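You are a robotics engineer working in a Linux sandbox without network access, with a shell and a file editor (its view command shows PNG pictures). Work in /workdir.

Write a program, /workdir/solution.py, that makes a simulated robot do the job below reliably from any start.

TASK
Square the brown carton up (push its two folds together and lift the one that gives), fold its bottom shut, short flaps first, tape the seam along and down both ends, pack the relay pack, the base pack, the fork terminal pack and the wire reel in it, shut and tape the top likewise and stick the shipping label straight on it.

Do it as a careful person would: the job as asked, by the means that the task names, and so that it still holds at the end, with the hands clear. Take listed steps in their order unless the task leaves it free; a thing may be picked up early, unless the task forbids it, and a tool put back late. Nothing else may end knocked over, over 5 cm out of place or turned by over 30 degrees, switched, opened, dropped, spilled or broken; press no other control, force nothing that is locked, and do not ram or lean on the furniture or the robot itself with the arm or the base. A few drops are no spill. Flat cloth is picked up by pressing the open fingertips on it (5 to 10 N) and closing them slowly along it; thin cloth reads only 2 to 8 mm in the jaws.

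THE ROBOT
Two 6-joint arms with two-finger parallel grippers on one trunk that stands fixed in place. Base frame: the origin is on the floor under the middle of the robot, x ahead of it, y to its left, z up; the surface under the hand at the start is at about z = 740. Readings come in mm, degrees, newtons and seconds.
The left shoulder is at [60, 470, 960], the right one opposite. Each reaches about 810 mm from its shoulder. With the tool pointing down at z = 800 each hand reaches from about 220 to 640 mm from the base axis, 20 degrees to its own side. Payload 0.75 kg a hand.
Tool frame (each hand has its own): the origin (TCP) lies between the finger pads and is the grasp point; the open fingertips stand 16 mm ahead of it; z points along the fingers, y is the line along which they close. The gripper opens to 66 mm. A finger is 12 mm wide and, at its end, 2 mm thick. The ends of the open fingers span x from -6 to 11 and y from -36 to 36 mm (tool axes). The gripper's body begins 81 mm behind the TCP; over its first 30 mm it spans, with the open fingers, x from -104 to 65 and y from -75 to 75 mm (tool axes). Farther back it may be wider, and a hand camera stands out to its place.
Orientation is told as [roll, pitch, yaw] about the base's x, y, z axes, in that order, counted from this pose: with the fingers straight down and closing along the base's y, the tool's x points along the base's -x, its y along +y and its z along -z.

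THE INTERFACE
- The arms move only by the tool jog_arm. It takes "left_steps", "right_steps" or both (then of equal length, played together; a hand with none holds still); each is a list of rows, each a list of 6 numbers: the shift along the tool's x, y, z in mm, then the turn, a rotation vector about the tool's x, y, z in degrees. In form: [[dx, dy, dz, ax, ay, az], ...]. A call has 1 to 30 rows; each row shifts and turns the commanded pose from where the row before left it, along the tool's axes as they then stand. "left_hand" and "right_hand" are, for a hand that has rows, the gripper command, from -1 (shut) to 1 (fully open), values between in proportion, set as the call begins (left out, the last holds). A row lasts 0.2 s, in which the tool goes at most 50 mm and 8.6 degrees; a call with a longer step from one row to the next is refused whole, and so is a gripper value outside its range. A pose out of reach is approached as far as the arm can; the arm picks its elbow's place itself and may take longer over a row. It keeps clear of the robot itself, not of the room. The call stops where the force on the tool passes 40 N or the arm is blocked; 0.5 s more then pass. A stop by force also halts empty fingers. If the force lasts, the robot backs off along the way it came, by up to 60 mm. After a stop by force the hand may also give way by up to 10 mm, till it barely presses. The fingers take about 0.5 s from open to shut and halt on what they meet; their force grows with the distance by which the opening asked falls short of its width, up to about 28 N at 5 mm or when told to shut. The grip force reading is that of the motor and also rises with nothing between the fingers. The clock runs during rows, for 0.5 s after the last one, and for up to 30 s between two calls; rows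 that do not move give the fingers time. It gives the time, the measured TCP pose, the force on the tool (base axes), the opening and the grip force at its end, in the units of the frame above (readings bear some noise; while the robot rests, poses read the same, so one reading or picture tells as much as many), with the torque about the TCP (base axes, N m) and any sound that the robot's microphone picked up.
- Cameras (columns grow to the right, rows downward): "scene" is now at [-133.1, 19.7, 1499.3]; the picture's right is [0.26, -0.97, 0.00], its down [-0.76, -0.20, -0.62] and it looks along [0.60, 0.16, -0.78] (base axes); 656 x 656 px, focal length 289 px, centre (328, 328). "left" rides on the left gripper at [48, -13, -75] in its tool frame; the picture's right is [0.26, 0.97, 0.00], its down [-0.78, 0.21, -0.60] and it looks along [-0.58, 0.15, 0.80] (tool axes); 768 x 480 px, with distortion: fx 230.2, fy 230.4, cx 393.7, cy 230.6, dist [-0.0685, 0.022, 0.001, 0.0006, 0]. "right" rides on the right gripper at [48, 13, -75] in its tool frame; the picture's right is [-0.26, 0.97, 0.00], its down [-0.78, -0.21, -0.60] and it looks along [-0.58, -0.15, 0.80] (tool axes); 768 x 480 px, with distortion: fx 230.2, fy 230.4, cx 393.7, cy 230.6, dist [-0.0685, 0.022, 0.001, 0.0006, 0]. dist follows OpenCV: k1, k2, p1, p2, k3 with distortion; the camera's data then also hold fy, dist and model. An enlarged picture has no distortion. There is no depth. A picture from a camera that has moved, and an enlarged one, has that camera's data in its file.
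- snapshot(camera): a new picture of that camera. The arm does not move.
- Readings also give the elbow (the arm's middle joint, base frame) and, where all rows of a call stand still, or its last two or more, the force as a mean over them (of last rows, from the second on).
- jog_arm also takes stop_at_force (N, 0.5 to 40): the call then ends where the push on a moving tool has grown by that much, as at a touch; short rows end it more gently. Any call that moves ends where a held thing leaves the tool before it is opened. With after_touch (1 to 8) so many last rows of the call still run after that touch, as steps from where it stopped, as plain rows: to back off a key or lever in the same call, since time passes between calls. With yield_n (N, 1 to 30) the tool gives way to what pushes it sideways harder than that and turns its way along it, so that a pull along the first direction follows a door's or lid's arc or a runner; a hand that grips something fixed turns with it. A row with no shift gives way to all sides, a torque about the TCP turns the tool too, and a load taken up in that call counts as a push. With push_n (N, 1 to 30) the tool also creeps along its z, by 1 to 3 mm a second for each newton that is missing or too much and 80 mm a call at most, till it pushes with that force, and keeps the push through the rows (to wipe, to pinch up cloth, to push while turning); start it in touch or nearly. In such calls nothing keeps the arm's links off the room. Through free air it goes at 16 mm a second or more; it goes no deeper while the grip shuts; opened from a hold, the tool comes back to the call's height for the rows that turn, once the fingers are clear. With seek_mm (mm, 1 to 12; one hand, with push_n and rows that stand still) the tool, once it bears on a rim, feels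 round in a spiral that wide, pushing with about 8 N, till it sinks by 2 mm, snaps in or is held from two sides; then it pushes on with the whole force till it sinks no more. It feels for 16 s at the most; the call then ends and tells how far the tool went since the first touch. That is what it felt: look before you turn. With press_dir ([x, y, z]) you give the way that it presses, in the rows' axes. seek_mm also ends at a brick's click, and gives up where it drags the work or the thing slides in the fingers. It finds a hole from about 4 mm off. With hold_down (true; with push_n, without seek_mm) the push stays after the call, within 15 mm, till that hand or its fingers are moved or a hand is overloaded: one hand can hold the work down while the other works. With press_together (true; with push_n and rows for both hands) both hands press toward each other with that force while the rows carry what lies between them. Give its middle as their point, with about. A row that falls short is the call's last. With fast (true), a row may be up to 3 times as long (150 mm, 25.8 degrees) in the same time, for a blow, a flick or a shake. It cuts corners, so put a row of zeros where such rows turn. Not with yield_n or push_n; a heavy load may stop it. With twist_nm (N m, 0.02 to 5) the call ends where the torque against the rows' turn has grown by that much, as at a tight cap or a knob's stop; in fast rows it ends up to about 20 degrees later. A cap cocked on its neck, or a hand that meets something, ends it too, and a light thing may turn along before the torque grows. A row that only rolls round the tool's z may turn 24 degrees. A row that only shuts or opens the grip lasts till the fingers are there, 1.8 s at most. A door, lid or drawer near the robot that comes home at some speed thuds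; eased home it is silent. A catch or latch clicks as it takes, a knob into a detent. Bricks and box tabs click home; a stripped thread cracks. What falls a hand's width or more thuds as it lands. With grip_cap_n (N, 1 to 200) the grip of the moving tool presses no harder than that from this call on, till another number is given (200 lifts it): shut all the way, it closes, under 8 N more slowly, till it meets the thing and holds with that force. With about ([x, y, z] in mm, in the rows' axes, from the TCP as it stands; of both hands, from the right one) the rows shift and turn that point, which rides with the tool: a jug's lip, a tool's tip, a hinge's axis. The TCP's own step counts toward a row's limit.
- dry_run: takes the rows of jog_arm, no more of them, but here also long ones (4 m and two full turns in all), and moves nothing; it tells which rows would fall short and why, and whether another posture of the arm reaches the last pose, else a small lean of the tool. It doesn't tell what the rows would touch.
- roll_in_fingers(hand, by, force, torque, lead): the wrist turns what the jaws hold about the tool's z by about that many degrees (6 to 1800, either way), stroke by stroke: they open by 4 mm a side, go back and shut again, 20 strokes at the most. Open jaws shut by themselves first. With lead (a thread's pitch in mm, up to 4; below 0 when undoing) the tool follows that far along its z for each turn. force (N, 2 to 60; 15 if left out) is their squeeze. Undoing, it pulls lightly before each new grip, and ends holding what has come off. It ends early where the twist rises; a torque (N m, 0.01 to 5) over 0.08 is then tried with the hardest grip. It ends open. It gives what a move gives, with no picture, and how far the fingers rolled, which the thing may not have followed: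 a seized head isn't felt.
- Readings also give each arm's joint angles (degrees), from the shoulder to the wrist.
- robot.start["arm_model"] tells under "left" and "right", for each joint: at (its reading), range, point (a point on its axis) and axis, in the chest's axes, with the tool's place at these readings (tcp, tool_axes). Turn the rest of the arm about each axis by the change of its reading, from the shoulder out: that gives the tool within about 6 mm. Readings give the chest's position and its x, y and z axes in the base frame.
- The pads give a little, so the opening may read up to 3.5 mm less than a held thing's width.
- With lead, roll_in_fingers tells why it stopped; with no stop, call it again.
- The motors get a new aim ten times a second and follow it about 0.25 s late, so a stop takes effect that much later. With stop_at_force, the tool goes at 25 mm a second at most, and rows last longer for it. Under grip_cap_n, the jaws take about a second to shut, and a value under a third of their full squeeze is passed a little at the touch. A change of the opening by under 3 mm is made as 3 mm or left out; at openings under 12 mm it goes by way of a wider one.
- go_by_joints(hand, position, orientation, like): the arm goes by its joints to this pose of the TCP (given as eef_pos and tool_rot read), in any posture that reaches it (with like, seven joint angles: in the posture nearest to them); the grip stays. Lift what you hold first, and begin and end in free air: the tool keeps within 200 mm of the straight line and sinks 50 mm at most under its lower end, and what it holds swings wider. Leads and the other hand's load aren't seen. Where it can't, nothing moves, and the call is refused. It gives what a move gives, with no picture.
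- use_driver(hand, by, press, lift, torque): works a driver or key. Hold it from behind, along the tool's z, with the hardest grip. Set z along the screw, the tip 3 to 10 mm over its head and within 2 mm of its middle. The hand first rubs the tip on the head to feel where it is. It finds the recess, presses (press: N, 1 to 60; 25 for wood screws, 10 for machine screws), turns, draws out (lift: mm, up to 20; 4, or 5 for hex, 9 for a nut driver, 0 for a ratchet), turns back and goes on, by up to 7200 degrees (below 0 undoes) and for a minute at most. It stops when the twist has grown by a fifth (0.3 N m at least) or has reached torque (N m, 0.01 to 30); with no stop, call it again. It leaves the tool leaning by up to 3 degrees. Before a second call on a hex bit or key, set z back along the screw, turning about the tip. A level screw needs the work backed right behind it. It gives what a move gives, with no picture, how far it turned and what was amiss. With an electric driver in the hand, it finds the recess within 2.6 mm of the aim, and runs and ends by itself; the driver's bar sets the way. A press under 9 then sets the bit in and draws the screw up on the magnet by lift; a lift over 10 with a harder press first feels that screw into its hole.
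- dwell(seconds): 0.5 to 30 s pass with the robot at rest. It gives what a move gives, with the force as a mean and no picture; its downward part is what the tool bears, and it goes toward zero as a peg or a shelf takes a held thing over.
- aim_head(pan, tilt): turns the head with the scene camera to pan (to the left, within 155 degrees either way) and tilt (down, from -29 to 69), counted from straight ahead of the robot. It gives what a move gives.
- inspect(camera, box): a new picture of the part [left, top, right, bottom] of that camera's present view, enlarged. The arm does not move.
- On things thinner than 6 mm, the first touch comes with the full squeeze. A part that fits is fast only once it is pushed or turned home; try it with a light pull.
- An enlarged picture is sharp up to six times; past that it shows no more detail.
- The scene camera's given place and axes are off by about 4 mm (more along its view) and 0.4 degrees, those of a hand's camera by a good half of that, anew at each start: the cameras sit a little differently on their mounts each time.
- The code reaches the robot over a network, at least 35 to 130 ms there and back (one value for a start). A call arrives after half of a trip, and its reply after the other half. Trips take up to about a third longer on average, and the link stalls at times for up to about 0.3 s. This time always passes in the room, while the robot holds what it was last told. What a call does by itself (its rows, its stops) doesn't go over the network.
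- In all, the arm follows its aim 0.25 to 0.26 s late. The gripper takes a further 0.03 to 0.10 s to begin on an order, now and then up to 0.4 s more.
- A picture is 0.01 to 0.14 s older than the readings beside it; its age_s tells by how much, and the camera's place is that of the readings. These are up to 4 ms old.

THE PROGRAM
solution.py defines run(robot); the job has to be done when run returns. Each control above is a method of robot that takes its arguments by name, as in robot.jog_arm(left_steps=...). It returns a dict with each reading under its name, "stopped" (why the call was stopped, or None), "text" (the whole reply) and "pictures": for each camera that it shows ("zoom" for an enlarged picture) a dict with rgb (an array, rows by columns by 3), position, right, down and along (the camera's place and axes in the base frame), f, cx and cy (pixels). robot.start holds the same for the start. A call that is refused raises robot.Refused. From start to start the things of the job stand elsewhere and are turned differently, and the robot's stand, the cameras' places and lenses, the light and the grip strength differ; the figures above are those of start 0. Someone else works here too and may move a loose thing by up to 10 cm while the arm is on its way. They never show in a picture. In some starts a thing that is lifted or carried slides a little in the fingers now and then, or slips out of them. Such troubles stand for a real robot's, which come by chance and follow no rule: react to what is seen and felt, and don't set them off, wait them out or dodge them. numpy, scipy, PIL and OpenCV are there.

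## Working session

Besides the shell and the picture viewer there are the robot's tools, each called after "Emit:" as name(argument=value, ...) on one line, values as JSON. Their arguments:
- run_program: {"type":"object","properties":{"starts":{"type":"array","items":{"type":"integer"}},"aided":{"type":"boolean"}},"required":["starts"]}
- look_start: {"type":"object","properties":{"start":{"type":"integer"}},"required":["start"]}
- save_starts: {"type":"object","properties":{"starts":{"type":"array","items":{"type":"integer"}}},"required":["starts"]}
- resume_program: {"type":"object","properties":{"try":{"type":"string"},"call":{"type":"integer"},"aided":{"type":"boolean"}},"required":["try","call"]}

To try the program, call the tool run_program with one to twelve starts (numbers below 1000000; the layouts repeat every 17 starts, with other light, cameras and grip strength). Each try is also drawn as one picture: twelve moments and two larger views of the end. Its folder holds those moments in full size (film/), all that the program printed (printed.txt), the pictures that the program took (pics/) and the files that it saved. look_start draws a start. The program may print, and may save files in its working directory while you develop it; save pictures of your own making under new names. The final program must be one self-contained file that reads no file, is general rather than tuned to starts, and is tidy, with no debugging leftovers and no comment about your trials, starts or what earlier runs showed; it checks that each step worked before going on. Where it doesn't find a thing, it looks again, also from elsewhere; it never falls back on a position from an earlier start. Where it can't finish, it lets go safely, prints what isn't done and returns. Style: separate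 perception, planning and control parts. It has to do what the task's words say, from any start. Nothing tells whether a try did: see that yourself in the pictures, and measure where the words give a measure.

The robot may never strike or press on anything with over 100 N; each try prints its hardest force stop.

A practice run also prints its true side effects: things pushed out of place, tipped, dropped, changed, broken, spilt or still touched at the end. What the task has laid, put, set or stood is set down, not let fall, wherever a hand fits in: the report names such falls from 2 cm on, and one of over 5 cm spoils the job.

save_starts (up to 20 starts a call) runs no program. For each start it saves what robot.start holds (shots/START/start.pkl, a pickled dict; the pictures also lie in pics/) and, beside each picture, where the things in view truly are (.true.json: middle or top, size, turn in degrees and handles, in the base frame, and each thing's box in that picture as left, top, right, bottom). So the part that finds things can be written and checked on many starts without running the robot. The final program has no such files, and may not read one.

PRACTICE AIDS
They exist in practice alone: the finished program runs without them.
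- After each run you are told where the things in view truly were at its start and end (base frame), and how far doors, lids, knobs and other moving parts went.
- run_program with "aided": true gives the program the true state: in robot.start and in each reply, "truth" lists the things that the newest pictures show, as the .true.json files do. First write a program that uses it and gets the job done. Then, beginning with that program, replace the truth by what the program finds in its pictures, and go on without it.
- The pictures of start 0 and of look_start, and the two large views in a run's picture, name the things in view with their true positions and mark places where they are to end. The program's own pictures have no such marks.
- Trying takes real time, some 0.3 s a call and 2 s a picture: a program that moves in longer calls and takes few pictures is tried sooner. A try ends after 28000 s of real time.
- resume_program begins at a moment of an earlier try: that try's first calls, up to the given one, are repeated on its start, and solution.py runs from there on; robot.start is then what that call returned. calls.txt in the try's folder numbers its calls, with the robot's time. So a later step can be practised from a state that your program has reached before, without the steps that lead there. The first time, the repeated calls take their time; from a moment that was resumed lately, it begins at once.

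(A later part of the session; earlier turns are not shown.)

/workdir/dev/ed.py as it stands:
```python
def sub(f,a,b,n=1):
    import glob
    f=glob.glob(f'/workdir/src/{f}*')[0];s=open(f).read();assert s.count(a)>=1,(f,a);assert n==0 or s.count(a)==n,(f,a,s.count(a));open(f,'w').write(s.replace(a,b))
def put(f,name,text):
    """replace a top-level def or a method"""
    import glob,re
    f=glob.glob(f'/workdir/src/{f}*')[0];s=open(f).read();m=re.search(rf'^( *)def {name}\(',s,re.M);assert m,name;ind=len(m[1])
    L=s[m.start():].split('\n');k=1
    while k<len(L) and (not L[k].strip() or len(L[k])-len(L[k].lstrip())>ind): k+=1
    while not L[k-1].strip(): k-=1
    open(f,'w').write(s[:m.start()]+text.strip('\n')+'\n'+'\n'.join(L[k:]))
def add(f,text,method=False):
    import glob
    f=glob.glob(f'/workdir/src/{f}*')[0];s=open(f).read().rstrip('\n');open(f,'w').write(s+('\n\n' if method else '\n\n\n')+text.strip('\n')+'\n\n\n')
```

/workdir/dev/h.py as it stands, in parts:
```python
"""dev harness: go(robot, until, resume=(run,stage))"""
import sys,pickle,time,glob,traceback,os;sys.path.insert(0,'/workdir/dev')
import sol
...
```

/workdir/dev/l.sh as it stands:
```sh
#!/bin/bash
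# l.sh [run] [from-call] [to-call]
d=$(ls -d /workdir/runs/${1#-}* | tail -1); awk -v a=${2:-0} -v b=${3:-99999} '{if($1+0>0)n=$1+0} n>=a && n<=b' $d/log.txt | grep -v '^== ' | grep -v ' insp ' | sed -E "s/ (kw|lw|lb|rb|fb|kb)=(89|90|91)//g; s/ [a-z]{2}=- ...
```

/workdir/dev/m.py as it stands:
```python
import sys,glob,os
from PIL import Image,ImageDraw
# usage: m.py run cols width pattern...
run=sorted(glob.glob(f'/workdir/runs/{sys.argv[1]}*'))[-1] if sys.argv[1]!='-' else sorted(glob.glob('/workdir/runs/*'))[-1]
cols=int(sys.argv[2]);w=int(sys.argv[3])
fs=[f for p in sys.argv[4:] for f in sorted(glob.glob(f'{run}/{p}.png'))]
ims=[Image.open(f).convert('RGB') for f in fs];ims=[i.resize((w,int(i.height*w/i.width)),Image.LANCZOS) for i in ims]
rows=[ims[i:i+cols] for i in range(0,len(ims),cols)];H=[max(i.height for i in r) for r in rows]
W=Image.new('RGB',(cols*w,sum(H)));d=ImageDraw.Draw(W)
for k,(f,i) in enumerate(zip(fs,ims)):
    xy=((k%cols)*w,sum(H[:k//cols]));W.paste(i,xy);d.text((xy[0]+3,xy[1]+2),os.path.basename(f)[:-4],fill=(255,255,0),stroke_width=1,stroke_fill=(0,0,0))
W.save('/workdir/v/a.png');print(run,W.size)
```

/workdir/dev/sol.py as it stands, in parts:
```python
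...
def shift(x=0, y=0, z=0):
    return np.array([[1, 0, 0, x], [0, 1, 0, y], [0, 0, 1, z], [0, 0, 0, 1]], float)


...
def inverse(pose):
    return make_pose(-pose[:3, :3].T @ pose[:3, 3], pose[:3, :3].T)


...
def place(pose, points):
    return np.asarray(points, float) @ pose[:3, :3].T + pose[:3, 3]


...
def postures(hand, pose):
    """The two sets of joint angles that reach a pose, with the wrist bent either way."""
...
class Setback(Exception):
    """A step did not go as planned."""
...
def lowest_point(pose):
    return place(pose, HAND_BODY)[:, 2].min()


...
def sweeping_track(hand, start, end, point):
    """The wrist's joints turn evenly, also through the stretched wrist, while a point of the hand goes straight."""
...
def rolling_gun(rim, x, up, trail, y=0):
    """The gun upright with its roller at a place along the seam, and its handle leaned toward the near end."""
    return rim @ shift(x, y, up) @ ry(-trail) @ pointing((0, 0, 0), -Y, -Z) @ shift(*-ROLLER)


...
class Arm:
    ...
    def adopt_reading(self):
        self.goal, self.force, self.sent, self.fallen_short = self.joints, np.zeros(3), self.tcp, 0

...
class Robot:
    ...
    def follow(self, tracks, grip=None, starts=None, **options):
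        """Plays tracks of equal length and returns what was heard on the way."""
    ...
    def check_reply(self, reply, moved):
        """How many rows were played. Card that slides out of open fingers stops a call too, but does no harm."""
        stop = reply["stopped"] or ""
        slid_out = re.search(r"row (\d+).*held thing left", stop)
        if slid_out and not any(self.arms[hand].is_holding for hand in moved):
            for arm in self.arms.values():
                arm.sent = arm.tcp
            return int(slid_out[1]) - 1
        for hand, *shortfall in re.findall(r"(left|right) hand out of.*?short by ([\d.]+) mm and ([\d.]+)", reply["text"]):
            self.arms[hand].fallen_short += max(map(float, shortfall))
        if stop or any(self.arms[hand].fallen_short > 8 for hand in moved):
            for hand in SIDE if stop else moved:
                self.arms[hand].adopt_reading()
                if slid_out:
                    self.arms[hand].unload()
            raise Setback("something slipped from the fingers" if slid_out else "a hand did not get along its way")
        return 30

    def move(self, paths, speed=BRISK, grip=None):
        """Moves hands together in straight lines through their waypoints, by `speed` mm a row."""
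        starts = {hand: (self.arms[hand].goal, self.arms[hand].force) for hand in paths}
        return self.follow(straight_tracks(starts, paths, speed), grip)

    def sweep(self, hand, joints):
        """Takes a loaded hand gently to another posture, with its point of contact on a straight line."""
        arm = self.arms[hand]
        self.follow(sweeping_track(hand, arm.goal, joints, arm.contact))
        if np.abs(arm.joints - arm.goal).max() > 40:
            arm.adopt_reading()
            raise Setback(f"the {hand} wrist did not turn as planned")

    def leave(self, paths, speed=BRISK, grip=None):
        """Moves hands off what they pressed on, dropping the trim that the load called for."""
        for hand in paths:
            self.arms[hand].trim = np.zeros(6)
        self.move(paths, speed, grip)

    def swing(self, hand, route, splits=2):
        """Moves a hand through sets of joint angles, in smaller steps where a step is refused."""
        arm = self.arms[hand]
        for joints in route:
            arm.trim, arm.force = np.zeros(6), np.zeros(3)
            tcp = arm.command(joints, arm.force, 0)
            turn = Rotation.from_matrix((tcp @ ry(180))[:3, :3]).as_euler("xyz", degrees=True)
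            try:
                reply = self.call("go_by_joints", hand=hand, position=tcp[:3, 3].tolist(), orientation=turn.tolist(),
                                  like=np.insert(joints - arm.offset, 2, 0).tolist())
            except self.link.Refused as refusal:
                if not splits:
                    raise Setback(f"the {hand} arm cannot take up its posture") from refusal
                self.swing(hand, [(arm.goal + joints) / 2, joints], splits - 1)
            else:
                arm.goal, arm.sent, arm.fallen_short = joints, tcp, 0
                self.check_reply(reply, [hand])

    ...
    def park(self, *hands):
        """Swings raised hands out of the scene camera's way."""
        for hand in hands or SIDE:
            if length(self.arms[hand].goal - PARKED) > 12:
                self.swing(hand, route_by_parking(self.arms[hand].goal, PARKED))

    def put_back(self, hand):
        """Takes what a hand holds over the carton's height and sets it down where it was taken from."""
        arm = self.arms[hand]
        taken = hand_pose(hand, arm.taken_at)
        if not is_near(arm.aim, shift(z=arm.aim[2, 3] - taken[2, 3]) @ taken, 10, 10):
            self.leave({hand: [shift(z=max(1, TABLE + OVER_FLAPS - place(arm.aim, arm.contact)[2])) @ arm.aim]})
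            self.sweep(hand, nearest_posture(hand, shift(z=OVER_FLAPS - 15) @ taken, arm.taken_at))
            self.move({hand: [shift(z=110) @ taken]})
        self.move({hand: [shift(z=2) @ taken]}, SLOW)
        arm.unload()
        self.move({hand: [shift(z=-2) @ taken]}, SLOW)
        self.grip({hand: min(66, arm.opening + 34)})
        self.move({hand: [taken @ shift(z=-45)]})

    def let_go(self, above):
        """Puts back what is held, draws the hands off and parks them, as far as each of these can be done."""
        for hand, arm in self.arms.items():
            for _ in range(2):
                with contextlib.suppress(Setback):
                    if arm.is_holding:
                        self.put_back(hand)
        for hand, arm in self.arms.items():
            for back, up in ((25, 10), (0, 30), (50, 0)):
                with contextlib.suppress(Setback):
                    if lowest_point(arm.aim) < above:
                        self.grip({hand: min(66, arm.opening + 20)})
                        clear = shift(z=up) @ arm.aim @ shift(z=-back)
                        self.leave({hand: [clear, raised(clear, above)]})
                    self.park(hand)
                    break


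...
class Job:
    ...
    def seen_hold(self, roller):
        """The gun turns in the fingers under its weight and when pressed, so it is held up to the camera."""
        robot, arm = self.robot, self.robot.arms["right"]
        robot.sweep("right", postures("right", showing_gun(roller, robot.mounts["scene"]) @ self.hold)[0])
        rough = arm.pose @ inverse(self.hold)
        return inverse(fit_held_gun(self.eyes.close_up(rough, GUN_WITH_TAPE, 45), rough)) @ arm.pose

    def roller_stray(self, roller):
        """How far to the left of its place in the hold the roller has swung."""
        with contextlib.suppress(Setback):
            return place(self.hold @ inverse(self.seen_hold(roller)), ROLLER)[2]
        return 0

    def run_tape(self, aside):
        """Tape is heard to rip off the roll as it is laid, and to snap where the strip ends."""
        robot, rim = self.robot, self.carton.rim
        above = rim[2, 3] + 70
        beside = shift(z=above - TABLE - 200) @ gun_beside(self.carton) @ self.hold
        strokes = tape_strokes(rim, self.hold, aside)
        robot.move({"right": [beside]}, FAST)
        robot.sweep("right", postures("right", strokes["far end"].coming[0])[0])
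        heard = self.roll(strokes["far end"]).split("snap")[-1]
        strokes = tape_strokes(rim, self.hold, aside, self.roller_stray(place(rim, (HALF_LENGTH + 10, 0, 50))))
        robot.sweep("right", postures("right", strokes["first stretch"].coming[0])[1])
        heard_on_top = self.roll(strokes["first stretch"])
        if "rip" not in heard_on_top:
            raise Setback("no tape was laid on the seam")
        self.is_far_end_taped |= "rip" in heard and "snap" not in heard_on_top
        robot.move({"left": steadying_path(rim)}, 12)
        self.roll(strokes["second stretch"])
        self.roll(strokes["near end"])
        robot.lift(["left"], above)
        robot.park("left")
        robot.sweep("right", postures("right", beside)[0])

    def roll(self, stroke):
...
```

```bash
cd /workdir; python3 - <<'E'
import sys;sys.path.insert(0,'/workdir/dev')
from ed import *
sub('60','return place(self.hold @ inverse(self.seen_hold(roller)), ROLLER)[2]','return -place(self.hold @ inverse(self.seen_hold(roller)), ROLLER)[2]')
E
bash dev/l.sh 103_start130 268 286 | cut -c1-420; echo; bash dev/l.sh 103_start111 308 326 | cut -c1-420
```

```text
268 t610 jog_ roll:2212  l[329 -48 187] o50 r[240 -56 313] o22 rol[56  3  2] q[ 94 -42  39] TRUE[60  5 14] d3 lean-1/0 C[ 292 -172  866] y-18 t90 kt=3 kw=88 lw=88
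269 t616 jog_ roll:2214  l[329 -48 187] o50 r[ 78  -5 310] o22 rol[-112    1    0] q[103 -66  41] TRUE[-106    2   14] d4 lean-0/-0 C[ 292 -172  866] y-18 t90 kt=3 kw=88 lw=88 heard: rip, ri
270 t618 jog_ roll:2214  l[329 -48 187] o50 r[ 78  -5 310] o22 rol[-112    1    0] q[103 -66  41] TRUE[-107    2   14] d4 lean-0/-0 C[ 292 -172  866] y-18 t90 kt=3 kw=88 lw=88
271 t620 jog_ roll:2208  r[ 30  11 267] o22 rol[-140    2  -11] q[ 98 -75  43] TRUE[-143    5   -9] d0 lean-0/0 C[ 292 -172  866] y-18 t90 kt=3 kw=88 lw=88
272 t622 jog_ roll:2209  r[ 30  11 266] o22 rol[-140    2  -13] q[ 98 -75  44] TRUE[-142    3  -10] d0 lean-0/-0 C[ 292 -172  866] y-18 t90 kt=3 kw=88 lw=88
273 t623 jog_ roll:2212  l[314 -52 186] o50 r[ 50   5 264] o22 rol[-117    0  -12] q[ 97 -74  44] TRUE[-123    3  -11] d-0 lean0/0 C[ 294 -173  866] y-18 t90 kt=3 kw=88 lw=88 heard: rip
274 t630 jog_ roll:2214  l[327 -48 187] o50 r[ 33  10 328] o22 rol[-136    3   50] q[100 -76  33] TRUE[-147    8   50] d-1 lean0/-0 C[ 299 -175  866] y-17 t90 kw=88 lw=88 heard: rip
275 t632 jog_ run_tape:2200  l[326 -50 256] o50 C[ 299 -175  866] y-17 t90 kw=88 lw=88
278 t639 jog_ run_tape:2202  r[ 123 -261  365] o22 rol[-89 -75  54] q[ 79 -18  65] TRUE[-92 -73  55] d0 lean-43/16 C[ 299 -175  866] y-17 t90 kw=88 lw=88 right hand out of reach, approached 
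SETBACK a hand did not get along its way
279 t640 jog_ back_off:1885  r[ 124 -263  374] o22 rol[-79 -74  69] q[ 78 -17  64] TRUE[-85 -71  70] d-0 lean-44/17 C[ 299 -175  866] y-17 t90 kw=88 lw=88 heard: snap
280 t641 jog_ back_off:1885  r[ 122 -264  375] o22 rol[-80 -75  72] q[ 78 -17  62] TRUE[-87 -72  77] d-0 lean-44/18 C[ 299 -175  866] y-17 t90 kw=88 lw=88 right hand out of reach, approached
281 t642 jog_ back_off:1885  r[ 124 -266  382] o22 rol[-72 -74  85] q[ 75 -17  63] TRUE[-78 -70  92] d-0 lean-45/20 C[ 299 -175  866] y-17 t90 kw=88 lw=88
282 t643 jog_ back_off:1885  r[ 122 -269  385] o22 rol[-72 -75  91] q[ 75 -17  62] TRUE[-78 -71 101] d0 lean-46/20 C[ 299 -175  866] y-17 t90 kw=88 lw=88 right hand out of reach, approached 
283 t645 jog_ back_off:1885  r[ 123 -271  394] o42 C[278 -98 866] y-39 t90 lw=88 heard: thud
284 t646 jog_ back_off:1885  r[ 124 -273  396] o62 C[278 -98 866] y-39 t90 lw=88
285 t648 jog_ back_off:1885  r[ 123 -271  393] o66 C[278 -98 866] y-39 t90 lw=88
   fit carton [328.4 -36.6 -38.6  88.   90.1  90.7  90.   87.4] 0.78 0.89

308 t681 jog_ roll:2209  r[300 -18 341] o22 rol[97  7 41] q[ 84 -37  49] TRUE[101   9  34] d-0 lean-1/1 kt=-3 lb=97 rb=94
309 t683 jog_ roll:2212  l[278 -54 187] o50 r[296 -14 316] o23 rol[91 13 15] q[ 75 -38  60] TRUE[100  12  15] d2 lean-1/1 ft=5 lb=97 rb=94 heard: rip
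310 t687 jog_ roll:2214  l[279 -54 187] o50 r[273  -9 316] o23 rol[65  8 13] q[ 81 -42  57] TRUE[74  6 14] d2 lean-1/-1 ft=5 lb=97 rb=94 heard: rip
311 t691 jog_ run_tape:2197  l[340  -7 187] o50 lb=96 rb=94
312 t693 jog_ roll:2212  l[340  -7 187] o50 r[263  -3 307] o24 rol[56 13  7] q[ 78 -44  60] TRUE[70  9 14] d5 lean-1/-0 lb=96 rb=94 heard: rip
313 t699 jog_ roll:2214  l[340  -7 188] o50 r[114  36 308] o24 rol[-100    6    4] q[ 94 -64  55] TRUE[-85  -2  15] d5 lean-0/-1 lb=96 rb=93 heard: rip, rip, rip, rip
314 t701 jog_ roll:2214  l[340  -7 188] o50 r[107  37 307] o24 rol[-107    6    4] q[ 94 -65  55] TRUE[-92  -1  15] d5 lean-0/-1 lb=96 rb=93 heard: rip
315 t704 jog_ roll:2208  r[ 53  51 263] o21 rol[-140    6  -10] q[ 88 -75  57] TRUE[-143  -13  -24] d-4 lean1/-3 lb=95 rb=93
316 t705 jog_ roll:2209  r[ 53  50 259] o21 rol[-141    4  -15] q[ 89 -75  58] TRUE[-143  -16  -29] d-4 lean1/-4 lb=95 rb=93
317 t707 jog_ roll:2212  l[326 -12 187] o50 r[ 73  43 259] o20 rol[-117    0  -12] q[ 87 -75  58] TRUE[-126  -28  -35] d-6 lean2/-6 lb=95 rb=93
318 t713 jog_ roll:2214  l[338  -8 187] o50 r[ 57  49 322] o20 rol[-136    4   49] q[ 92 -76  47] TRUE[-145  -26   26] d-6 lean2/-6 lb=94 rb=93
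319 t715 jog_ run_tape:2200  l[340 -10 255] o50 lb=94 rb=93
322 t723 jog_ run_tape:2202  r[ 167 -198  397] o20 rol[ -69 -103   58] q[58  0 98] TRUE[ -89 -134   35] d-7 lean-22/10 lb=94 rb=93 right hand out of reach, approached as far as the arm can: 
SETBACK a hand did not get along its way
323 t724 jog_ back_off:1885  r[ 170 -199  418] o20 rol[-60 -97  84] q[58  0 98] TRUE[ -80 -127   59] d-7 lean-24/10 lb=94 rb=93
324 t731 jog_ back_off:1885  r[ 362 -555  203] o20 rol[ 322 -379  -27] q[  9  57 -44] TRUE[ 353 -386   -7] d-5 lean72/14 
325 t733 jog_ back_off:1885  r[ 390 -600  202] o20 rol[ 346 -396  -37] q[  6  61 -54] TRUE[ 379 -397  -19] d-5 lean68/14 
326 t735 jog_ back_off:1885  r[ 394 -598  125] o20 rol[ 351 -396 -113] q[  7  46 -56] TRUE[ 383 -397  -94] d-5 lean69/13 
```

```bash
cd /workdir; cat src/40_planning.py
```

```text
# ----------------------------------------------------------------------------------------------
# Planning: motion
# ----------------------------------------------------------------------------------------------

Press = namedtuple("Press", "pose force")


def pose_of(waypoint):
    return waypoint.pose if isinstance(waypoint, Press) else waypoint


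def force_of(waypoint):
    return np.asarray(waypoint.force, float) if isinstance(waypoint, Press) else np.zeros(3)


def lowest_point(pose):
    return place(pose, HAND_BODY)[:, 2].min()


def raised(pose, height):
    return shift(z=max(0, height - lowest_point(pose))) @ pose


def rows_needed(start, end, speed, turn):
    step = step_between(start, end)
    return max(1, math.ceil(length(step[:3]) / speed), math.ceil(length(step[3:]) / turn))


def padded(paths):
    most = max(map(len, paths.values()))
    return {hand: list(path) + [path[-1]] * (most - len(path)) for hand, path in paths.items()}


def smoothed(tracks):
    """Splits rows in which a joint goes far, eases into the end and drops the starting point."""
    result = {hand: [] for hand in tracks}
    count = max(map(len, tracks.values()))
    for row in range(1, count):
        widest = max(np.abs(track[row][0] - track[row - 1][0]).max() for track in tracks.values())
        shares = np.linspace(0, 1, math.ceil(widest / 12 + 1e-6) + 1)
        if row == count - 1:
            shares = np.insert(shares, -1, 1 - 0.3 * shares[1])
        for hand, track in tracks.items():
            result[hand] += [tuple(before + (after - before) * share
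                                   for before, after in zip(track[row - 1], track[row])) for share in shares[1:]]
    return result


def straight_tracks(starts, paths, speed):
    """Joint angles and forces, row by row, that take hands straight from waypoint to waypoint."""
    tracks = {hand: [start] for hand, start in starts.items()}
    for waypoints in zip(*padded(paths).values()):
        legs = {hand: (hand_pose(hand, tracks[hand][-1][0]), within_reach(hand, pose_of(waypoint)))
                for hand, waypoint in zip(paths, waypoints)}
        forces = {hand: (tracks[hand][-1][1], force_of(waypoint)) for hand, waypoint in zip(paths, waypoints)}
        rows = max(*(rows_needed(*leg, speed, min(7, 2 + speed / 3)) for leg in legs.values()),
                   *(math.ceil(length(after - before) / 3) for before, after in forces.values()))
        for hand, share in itertools.product(paths, np.arange(1, rows + 1) / rows):
            joints = nearest_posture(hand, blend(*legs[hand], share), tracks[hand][-1][0])
            if joint_margin(joints) < min(5, joint_margin(starts[hand][0])):
                raise Setback(f"a joint of the {hand} arm would reach its end")
            tracks[hand].append((joints, forces[hand][0] * (1 - share) + forces[hand][1] * share))
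    return smoothed(tracks)


def sweeping_track(hand, start, end, point):
    """The wrist's joints turn evenly, also through the stretched wrist, while a point of the hand goes straight."""
    ends = [place(hand_pose(hand, joints), point) for joints in (start, end)]
    rows = math.ceil(max(np.abs(end - start).max() / 5, length(ends[1] - ends[0]) / 25)) + 2
    track = []
    for joints, wanted in zip(np.linspace(start, end, rows), np.linspace(*ends, rows)):
        for _ in range(8):
            levers, miss = lever_arms(hand, joints, point)[:3], wanted - place(hand_pose(hand, joints), point)
            joints[:3] += np.degrees(np.linalg.solve(levers @ levers.T + 0.002 * np.eye(3), levers @ miss / 1000))
        track.append((joints, np.zeros(3)))
    return smoothed({hand: track})


def split_long_rows(paths):
    """Divides rows that are longer than the robot allows, for all hands alike."""
    result = {hand: path[:1] for hand, path in paths.items()}
    for row in range(1, max(map(len, paths.values()))):
        parts = max(rows_needed(path[row - 1], path[row], 49, 8.5) for path in paths.values())
        for hand, path in paths.items():
            result[hand] += [blend(path[row - 1], path[row], (part + 1) / parts) for part in range(parts)]
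    return result


def path_margin(hand, joints, path):
    """How near the joints come to their ends on a path that is begun in a posture."""
    margin = joint_margin(joints)
    for start, end in itertools.pairwise(map(pose_of, path)):
        rows = rows_needed(start, end, 30, 10)
        for row in range(rows):
            joints = nearest_posture(hand, blend(start, end, (row + 1) / rows), joints)
            margin = min(margin, joint_margin(joints))
    return margin


def best_posture(hand, path):
    return max(postures(hand, pose_of(path[0])), key=lambda joints: min(15, path_margin(hand, joints, path)))


def route_by_parking(start, end):
    """A route that turns the wrist only in the parked place."""
    route = [start, np.r_[PARKED[:3], start[3:]], np.r_[PARKED[:3], end[3:]], end]
    return [joints for before, joints in itertools.pairwise(route) if length(joints - before) > 0.1]


def route_between(hand, start, end, above):
    """A route in the joints that keeps the hand up."""
    heights = [lowest_point(hand_pose(hand, joints)) for joints in np.linspace(start, end, 16)]
    if min(heights) > min(above, heights[0], heights[-1]) - 10 and start[4] * end[4] > 0 and abs(end - start)[3] < 130:
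        return [end]
    return route_by_parking(start, end)


def viewing_postures(hand, mount, target, count):
    """Postures, as unlike each other as may be, in which a hand's camera sees a point past the fingers."""
    sight = mount[:3, :3] @ (0, -sin(20), cos(20))
    eye = inverse(pointing(mount[:3, 3], sight, X))
    options = []
    for x, y, z, roll in itertools.product((220, 330, 440), (20, 170, 320), (1000, 1130), range(0, 360, 30)):
        position = np.array([x, y * SIDE[hand], z])
        pose = pointing(position, target - position, -X) @ rz(roll) @ eye
        body = place(pose, HAND_BODY)
        if 10 < spare_reach(hand, pose) < 300 and body[:, 2].min() > 900 and body[:, 0].max() < 540:
            options += [joints for joints in postures(hand, pose)
                        if joint_margin(joints) > 15 and abs(joints[4]) > 20 and 290 < length(target - position) < 620]
    chosen = [min(options, key=lambda joints: length(joints - PARKED))]
    weights = np.array([3, 2, 2, 1, 1, 1])
    while len(chosen) < count:
        chosen.append(max(options, key=lambda joints: min(length((joints - other) * weights) for other in chosen)))
    return sorted(chosen, key=lambda joints: (joints[4] < 0, joints[3]))
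```

```bash
cd /workdir; grep -h "out of reach" runs/103_*/log.txt runs/102_*/log.txt | sed 's/TRUE.*hand out of/ hand out of/' | cut -c1-330 | head -30; cat src/48_places.py; grep -n "^27[6-9]\|^28[0-5]" runs/103_start130/calls.txt | cut -c1-200
```

```text
399 t951 jog_ back_off:1885  l[322 -58 189] o66 fb=87 kb=86 kw=90 lb=90 lw=90 rb=90 left hand out of reach, approached as far as the arm can: row 1 (row 1: the arm can't take that pose from this posture; short by 0.0 mm and 3.0 degrees)
322 t723 jog_ run_tape:2202  r[ 167 -198  397] o20 rol[ -69 -103   58] q[58  0 98]  hand out of reach, approached as far as the arm can: row 17 (row 17: the arm can't take that pose from this posture; short by 11.0 mm and 1.0 degrees) heard: snap
385 t865 jog_ run_tape:2202  r[ 169 -174  408] o21 rol[-75 -95  70] q[87 -2 61]  hand out of reach, approached as far as the arm can: row 16 (row 16: the arm can't take that pose from this posture; short by 12.0 mm and 1.0 degrees)
570 t1285 jog_ back_off:1885  l[240 -37 188] o66 C[289 -99 866] y2 t90 fb=90 kb=90 kw=89 lb=92 lw=89 rb=93 left hand out of reach, approached as far as the arm can: row 1 (row 1: the arm can't take that pose from this posture; short by 0.0 mm and 4.0 degrees)
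278 t639 jog_ run_tape:2202  r[ 123 -261  365] o22 rol[-89 -75  54] q[ 79 -18  65]  hand out of reach, approached as far as the arm can: row 14 (row 14: the arm would meet the robot's body; short by 10.0 mm and 2.0 degrees)
280 t641 jog_ back_off:1885  r[ 122 -264  375] o22 rol[-80 -75  72] q[ 78 -17  62]  hand out of reach, approached as far as the arm can: row 1 (row 1: the arm would meet the robot's body; short by 17.0 mm and 3.0 degrees)
282 t643 jog_ back_off:1885  r[ 122 -269  385] o22 rol[-72 -75  91] q[ 75 -17  62]  hand out of reach, approached as far as the arm can: row 1 (row 1: the arm would meet the robot's body; short by 17.0 mm and 3.0 degrees)
292 t679 jog_ run_tape:2202  r[ 150 -260  385] o22 rol[ -67 -107   60] q[77 14 81]  hand out of reach, approached as far as the arm can: row 19 (row 19: the arm would meet the robot's body; short by 6.0 mm and 1.0 degrees) heard: snap
492 t1190 jog_ run_tape:2202  r[ 167 -176  339] o22 rol[ -65 -105   57] q[58 -1 95]  hand out of reach, approached as far as the arm can: row 16 (row 16: the arm can't take that pose from this posture; short by 8.0 mm and 1.0 degrees) heard: snap
272 t630 jog_ run_tape:2164  r[ 155 -196  395] o22 rol[-72 -93  58] q[68  0 84]  hand out of reach, approached as far as the arm can: row 16 (row 16: the arm can't take that pose from this posture; short by 6.0 mm and 1.0 degrees) heard: snap
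436 t959 jog_ back_off:1853  r[ 341 -284  178] o22 rol[ 303 -219  -12] q[ 1 -2 51]  hand out of reach, approached as far as the arm can: row 20 (row 20: the arm can't take that pose from this posture; short by 17.0 mm and 1.0 degrees) heard: snap
# ----------------------------------------------------------------------------------------------
# Planning: where on the table each piece of work is done
# ----------------------------------------------------------------------------------------------

ORIGIN = on_table(0, 0, 0)
CARTON_CLOUD = place(ORIGIN, box_cloud(2 * (np.array([HALF_LENGTH, HALF_WIDTH, HALF_HEIGHT]) + CARD)))


def hand_poses(*paths_by_hand):
    return [(hand, pose) for paths in paths_by_hand for hand, path in paths.items() for pose in poses_along(path, 40)]


def swept(poses, below=math.inf):
    cloud = np.vstack([place(pose, hand_cloud(50)) for _, pose in poses])
    return cloud[cloud[:, 2] < TABLE + below]


def best_place(wish, leeway, clouds, obstacles, poses=(), reserved=()):
    """The place near a wished one where work that is planned about the origin has room and is in reach.

    The work may pass through `reserved` space, but the carton is not to be left standing in it.
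    """
    cloud = np.unique(np.round(np.vstack(clouds) / 6), axis=0) * 6
    pairs = [(cloud, thing) for thing in obstacles] + [(CARTON_CLOUD, thing) for thing in reserved]
    least, best = math.inf, None
    for offset in sorted(block(*leeway), key=lambda offset: length(offset * (1.5, 1, 3))):
        cost, there = length(offset * (1.5, 1, 3)), on_table(*wish + offset, -TABLE)
        if cost > least:
            break
        cost += max([0, *(-spare_reach(hand, there @ pose) for hand, pose in poses)])
        for points, thing in pairs:
            cost += max(0, 22 - clearance([there], points, [thing])) ** 2 / 4 if cost < least else 0
        if cost < least:
            least, best = cost, there @ ORIGIN
    return best


def squaring_place(bench, obstacles):
    lying = place(ORIGIN, np.vstack([lattice((-128, 128), (-262, 112), (8, 8)), lattice((-128, 128), (-245, 113), (70, 70))]))
    overbent = place(ORIGIN @ shift(y=HALF_LENGTH) @ rx(180 - WALL_OVERBEND), lattice((-126, 126), (0, 150), (0, 0)))
    coming, _, _ = standing_up_paths(Sleeve(ORIGIN, 82), Carton(ORIGIN, False, OPEN))
    hands = swept(hand_poses(closing_in_paths(Sleeve(ORIGIN, FLAT_RISE)), lifting_paths(ORIGIN, 40), coming), 100)
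    return best_place((bench.near + 115, -10, 0), (range(-40, 21, 10), range(-80, 41, 10), [0]),
                      [lying, overbent, hands], obstacles)


def standing_place(bench, obstacles):
    """A place with room for the carton to be turned round."""
    turning = place(ORIGIN, drum(0, 0, math.hypot(HALF_LENGTH, HALF_WIDTH) + 4, (0, 35, 70), 36))
    return best_place((bench.near + 100, -20, -90), (range(-16, 17, 8), range(-30, 31, 10), [0]), [turning], obstacles)


def room_for_hand(pose):
    """Boxes around the half open fingers and the gripper's body."""
    return [Thing(pose @ shift(x, 0, z), size) for x, z, size in (
        (2, -48, (32, 84, 48)), (0, -127, (50, 150, 79)), (-20, -151, (170, 44, 54)), (0, -250, (70, 70, 100)))]


def sealing_place(carton, bench, obstacles, label):
    carton = carton._replace(pose=ORIGIN)
    taping = hand_poses(*({"right": sum(stroke[:3], [])} for stroke in tape_strokes(carton.rim, GUN_HANGING).values()))
    folding = hand_poses(long_flap_paths(carton), {"left": holding_path(carton.rim)})
    gun = [place(pose @ inverse(GUN_HANGING), GUN_CLOUD) for _, pose in taping]
    clouds = [CARTON_CLOUD, swept(taping + folding), *gun]
    reserved = []
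    if carton.is_upright:
        reserved = [box for pose in peeling_path(label)[1:3] for box in room_for_hand(pose)]
    else:
        clouds.append(swept(hand_poses(turning_over_paths(carton, carton)[0]), 100))
    return best_place((bench.near + 108, -55, -21), (range(-16, 17, 8), range(-90, 61, 10), (-5, 0, 5)),
                      clouds, obstacles, taping + folding, reserved)


def packing_place(bench, fixed, items):
    carton = Carton(ORIGIN, True, OPEN)
    reaching = hand_poses(*({"left": lowering_path(name, thing, carton)[1:]} for name, thing in items.items()))
    flaps = place(flap_room(carton).pose, box_cloud(flap_room(carton).size))
    hands = swept(hand_poses(turning_over_paths(carton, carton)[2]), 100)
    over_items = [Thing(thing.pose @ shift(z=130), (130, 150, 100)) for thing in items.values()]
    return best_place((bench.near + 108, 0, 0), (range(-16, 17, 8), range(-50, 41, 10), [0]),
                      [CARTON_CLOUD, flaps, hands], fixed + list(items.values()) + over_items, reaching)




276:276 633.6 s go_by_joints
277:277 635.6 s go_by_joints
278:278 639.0 s jog_arm
279:279 640.4 s jog_arm
280:280 641.2 s jog_arm
281:281 642.5 s jog_arm
282:282 643.3 s jog_arm
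283:283 644.7 s jog_arm
284:284 646.0 s jog_arm
285:285 647.6 s jog_arm
```

```bash
cd /workdir; cat > /tmp/t.py <<'E'
import re,glob
for f in sorted(glob.glob('/workdir/runs/10[23]*/log.txt')):
    R=[]
    for l in open(f):
        m=re.search(r'^(\d+).* roll:(\d+).* o(\d+) rol\[([^]]*)\].*TRUE\[([^]]*)\] d(\S+) lean(\S+)',l)
        if m: R.append((int(m[1]),m[2],m[3],[int(x) for x in m[4].split()],[int(x) for x in m[5].split()],m[6],'rip' in l))
    o=[]
    for i,r in enumerate(R[:-2]):
        if r[3][0]<-132 and r[3][2]<0 and -125<R[i+1][3][0]<-100 and R[i+1][3][2]<-5:
            p=R[i+1];o.append(f"o{r[2]} d{r[5]} dy{r[4][1]-r[3][1]} dz{r[4][2]-r[3][2]} > dy{p[4][1]-p[3][1]} dz{p[4][2]-p[3][2]}")
    if o: print(f.split('/')[-2][:3],f.split('/')[-2][-3:],' | '.join(o))
E
python3 /tmp/t.py; bash dev/l.sh 103_start111 285 307 | cut -c1-150; grep -o "grasp_force[^,]*" runs/103_start111/printed.txt | head -2
```

```text
102 104 o22 d2 dy-6 dz3 > dy-8 dz-2
102 105 o20 d3 dy0 dz8 > dy0 dz6 | o22 d2 dy0 dz3 > dy-5 dz0
102 107 o22 d-2 dy2 dz1 > dy2 dz0 | o22 d-0 dy1 dz6 > dy4 dz3
102 109 o22 d-3 dy-7 dz-8 > dy-7 dz-7 | o22 d1 dy-4 dz2 > dy-6 dz-4
102 110 o22 d1 dy-18 dz9 > dy-16 dz4 | o22 d2 dy-15 dz10 > dy-18 dz3 | o22 d1 dy-13 dz8 > dy-14 dz4
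102 115 o22 d-1 dy-4 dz-3 > dy-5 dz-5
102 117 o22 d1 dy-4 dz5 > dy-6 dz2
102 123 o22 d-2 dy-7 dz-1 > dy-8 dz-3 | o22 d0 dy-6 dz4 > dy-4 dz5
103 108 o22 d-1 dy-5 dz-3 > dy-5 dz-6 | o22 d0 dy2 dz2 > dy-1 dz-1
103 111 o21 d-4 dy-20 dz-14 > dy-28 dz-23 | o22 d-5 dy-12 dz-13 > dy-12 dz-20 | o24 d10 dy15 dz30 > dy13 dz31 | o22 d-7 dy-13 dz-19 > dy-13 dz-19 | o22 d-2 dy-13 dz-8 > dy-25 dz-22 | o20 d-7 dy-44 dz-20 > dy-47 dz-21 | o22 d3 dy-2 dz7 > dy-6 dz0
103 123 o22 d-1 dy-2 dz-3 > dy-1 dz-6 | o22 d-0 dy-1 dz1 > dy0 dz-2
103 124 o22 d-3 dy1 dz-1 > dy-1 dz-5 | o22 d0 dy8 dz6 > dy6 dz6
103 130 o22 d0 dy1 dz3 > dy3 dz1
103 133 o22 d-1 dy0 dz-3 > dy0 dz-5 | o22 d-1 dy1 dz1 > dy-1 dz-4
103 135 o22 d-1 dy-4 dz-7 > dy-7 dz-8 | o22 d2 dy-7 dz-1 > dy-9 dz-6
103 136 o22 d1 dy-1 dz5 > dy-2 dz4
103 137 o22 d-1 dy3 dz1 > dy3 dz-1
285 t626 jog_ take_gun:2149  r[ 399 -601   65] o55 lb=97 rb=94
   fit tape gun [ 434.2 -565.1   25.3] 0.78 0.92
287 t630 jog_ take_gun:2153  r[ 398 -600    8] o55 lb=97 rb=94
288 t634 jog_ take_gun:2154  r[ 400 -602    8] o22 lb=97 rb=94
289 t638 jog_ take_gun:2156  r[ 400 -601  114] o22 rol[ 369 -415 -126] q[  4  44 -53] TRUE[ 360 -393 -143] d7 lean59/22 lb=97 rb=94
290 t639 jog_ take_gun:2157  r[ 400 -600  114] o22 rol[ 369 -414 -125] q[  5  44 -53] TRUE[ 360 -393 -143] d7 lean59/22 lb=97 rb=94
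291 t641 jog_ take_gun:2160  r[ 399 -600  193] o22 rol[ 367 -413  -48] q[  3  60 -51] TRUE[ 360 -391  -65] d7 lean59/22 lb=97 rb=94
292 t648 jog_ seen_hold:2172  r[ 272 -244  355] o22 rol[  65 -232   10] q[32 49 92] TRUE[  86 -210   13] d5 lean6/17 lb=97 rb=94
293 t650 jog_ seen_hold:2172  r[ 311 -235  383] o22 rol[  -6 -187   24] q[ 39  47 126] TRUE[  20 -178   20] d4 lean-5/-10 lb=97 rb=94
   fit tape gun in the hand [-1.8  2.6  2.9 -6.4  3.6  5.1] 0.48 0.70
295 t653 jog_ seen_hold:2172  r[ 313 -232  381] o22 rol[  -6 -187   24] q[ 30  46 142] TRUE[  -1 -184   21] d-1 lean-1/-11 C[ 308 -132  866] y-16 t90 
   fit tape gun in the hand [ 1.3  1.5 -0.   0.4 -0.6 -0. ] 0.57 0.91
297 t655 jog_ run_tape:2188  r[ 308 -222  429] o22 rol[  -8 -186   71] q[ 37  61 133] TRUE[  -5 -183   69] d-1 lean-1/-0 C[ 308 -132  866] y-16 t90 lb
298 t658 jog_ run_tape:2189  r[506 -87 408] o22 rol[146   0  49] q[ 32  58 139] TRUE[146   6  46] d-1 lean-1/-1 C[ 308 -132  866] y-16 t90 lb=97 rb=94
299 t661 jog_ roll:2208  r[504 -88 315] o22 rol[144  -2 -44] q[ 41  44 125] TRUE[142   4 -47] d-1 lean-1/-1 C[ 308 -132  866] y-16 t90 lb=97 rb=94
300 t662 jog_ roll:2209  r[503 -87 314] o22 rol[142  -2 -44] q[ 40  44 125] TRUE[143   5 -47] d-0 lean-1/-0 C[ 308 -132  866] y-16 t90 lb=97 rb=94
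301 t664 jog_ roll:2209  r[500 -87 312] o22 rol[139  -5 -46] q[ 40  45 125] TRUE[138   3 -48] d-0 lean-1/0 C[ 308 -132  866] y-16 t90 lb=97 rb=94
302 t666 jog_ roll:2212  l[279 -54 188] o51 r[482 -84 317] o23 rol[116  -6 -40] q[ 41  44 127] TRUE[129   0 -46] d4 lean-1/-0 C[ 308 -132  866] y-16 t
303 t670 jog_ roll:2214  l[278 -54 187] o50 r[488 -84 394] o22 rol[127  -6  36] q[ 33  56 138] TRUE[128   6  30] d0 lean-2/1 C[ 308 -132  866] y-16 t9
304 t672 jog_ seen_hold:2172  r[475 -68 409] o22 rol[115   1  51] q[ 38  67 132] TRUE[116  11  45] d0 lean-2/12 C[ 308 -132  866] y-16 t90 lb=97 rb=94
   fit tape gun in the hand [ 7.8  0.2  0.9  1.8  2.4 -0.6] 0.64 0.89
306 t678 jog_ run_tape:2192  r[300 -20 343] o22 rol[100   8  46] q[ 82 -36  49] TRUE[104   9  39] d-0 lean-0/2 kt=-3 lb=97 rb=94
307 t680 jog_ roll:2208  r[301 -20 342] o22 rol[101   8  46] q[ 82 -36  49] TRUE[103  12  38] d-1 lean-1/3 kt=-3 lb=97 rb=94
```

```bash
cd /workdir; cat > /tmp/e.py <<'E'
import sys;sys.path.insert(0,'/workdir/dev')
from ed import *
put('50','sweep','''
    def sweep(self, hand, joints):
        """Takes a loaded hand gently to another posture, with its point of contact on a straight line."""
        arm = self.arms[hand]
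        try:
            self.follow(sweeping_track(hand, arm.goal, joints, arm.contact))
        except OutOfReach:
            for between, _ in sweeping_track(hand, arm.goal, joints, arm.contact)[hand][3:-3:4]:
                with contextlib.suppress(OutOfReach):
                    self.swing(hand, [between], splits=0)
            self.swing(hand, [joints])
        if np.abs(arm.joints - arm.goal).max() > 40:
            arm.adopt_reading()
            raise Setback(f"the {hand} wrist did not turn as planned")
''')
sub('50','''raise Setback(f"the {hand} arm cannot take up its posture")''','''raise OutOfReach(f"the {hand} arm cannot take up its posture")''')
sub('50','''            raise Setback("something slipped from the fingers" if slid_out else "a hand did not get along its way")
''','''            if not stop:
                raise OutOfReach("a hand did not get along its way")
            raise Setback("something slipped from the fingers" if slid_out else "a hand was stopped on its way")
''')
sub('50','''            self.leave({hand: [shift(z=max(1, TABLE + OVER_FLAPS - place(arm.aim, arm.contact)[2])) @ arm.aim]})
''','''            with contextlib.suppress(OutOfReach):
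                self.leave({hand: [shift(z=max(1, TABLE + OVER_FLAPS - place(arm.aim, arm.contact)[2])) @ arm.aim]})
''')
sub('50','''                    if lowest_point(arm.aim) < above:''','''                    if lowest_point(arm.aim) < above and not arm.is_holding:''')
sub('60','''        robot.park("left")
        robot.sweep("right", postures("right", beside)[0])''','''        robot.park("left")
        robot.move({"right": [rolling_gun(rim, x, 70, 58) @ self.hold for x in (-HALF_LENGTH - 20, 40)]})
        robot.sweep("right", postures("right", beside)[0])''')
E
python3 /tmp/e.py; grep -n "class Setback" -A3 src/*.py; bash dev/l.sh 103_start136 360 368 | cut -c1-150;  bash dev/l.sh 103_start111 118 127 | cut -c1-150; python3 dev/m.py 103_start136 3 450 'v/0362' 'v/0366' 'v/0367'
```

```text
src/10_geometry.py:222:class Setback(Exception):
src/10_geometry.py-223-    """A step did not go as planned."""
src/10_geometry.py-224-
src/10_geometry.py-225-
   fit red pack [309.4  22.3  91.3] 0.80 0.85
   fit carton [312.4   1.    1.3  90.7   0.4 -42.2   0.  -42.6] 0.69 1.00
   fit reel [269.6 316.8   0.3] 1.00 1.00
364 t834 jog_ take_item:1934  l[265 316  88] o66 ft=-42 kt=-42
365 t836 jog_ take_item:1935  l[263 317  87] o66 ft=-42 kt=-42
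   fit reel [269.6 316.8  -0.2] 0.72 0.72
   fit reel [276.7 318.2  -4.5] 1.00 1.00
SETBACK the wire reel was moved
368 t838 jog_ back_off:1885  l[263 317  87] o66 ft=-42 kt=-42
   fit red pack [420.2 313.4  -0.6] 0.88 1.00
   fit reel [583.4  -5.6  -1.7] 1.00 1.00
123 t217 jog_ take_item:1934  r[575 -24  92] o66
124 t218 jog_ take_item:1935  r[574 -24  93] o66
   fit reel [583.3  -5.6   0.1] 0.69 0.69
   fit reel [589.7  -6.1  -0.7] 0.96 1.00
SETBACK the wire reel was moved
127 t220 jog_ back_off:1885  r[573 -23  93] o66
/workdir/runs/103_start136 (1350, 450)
```

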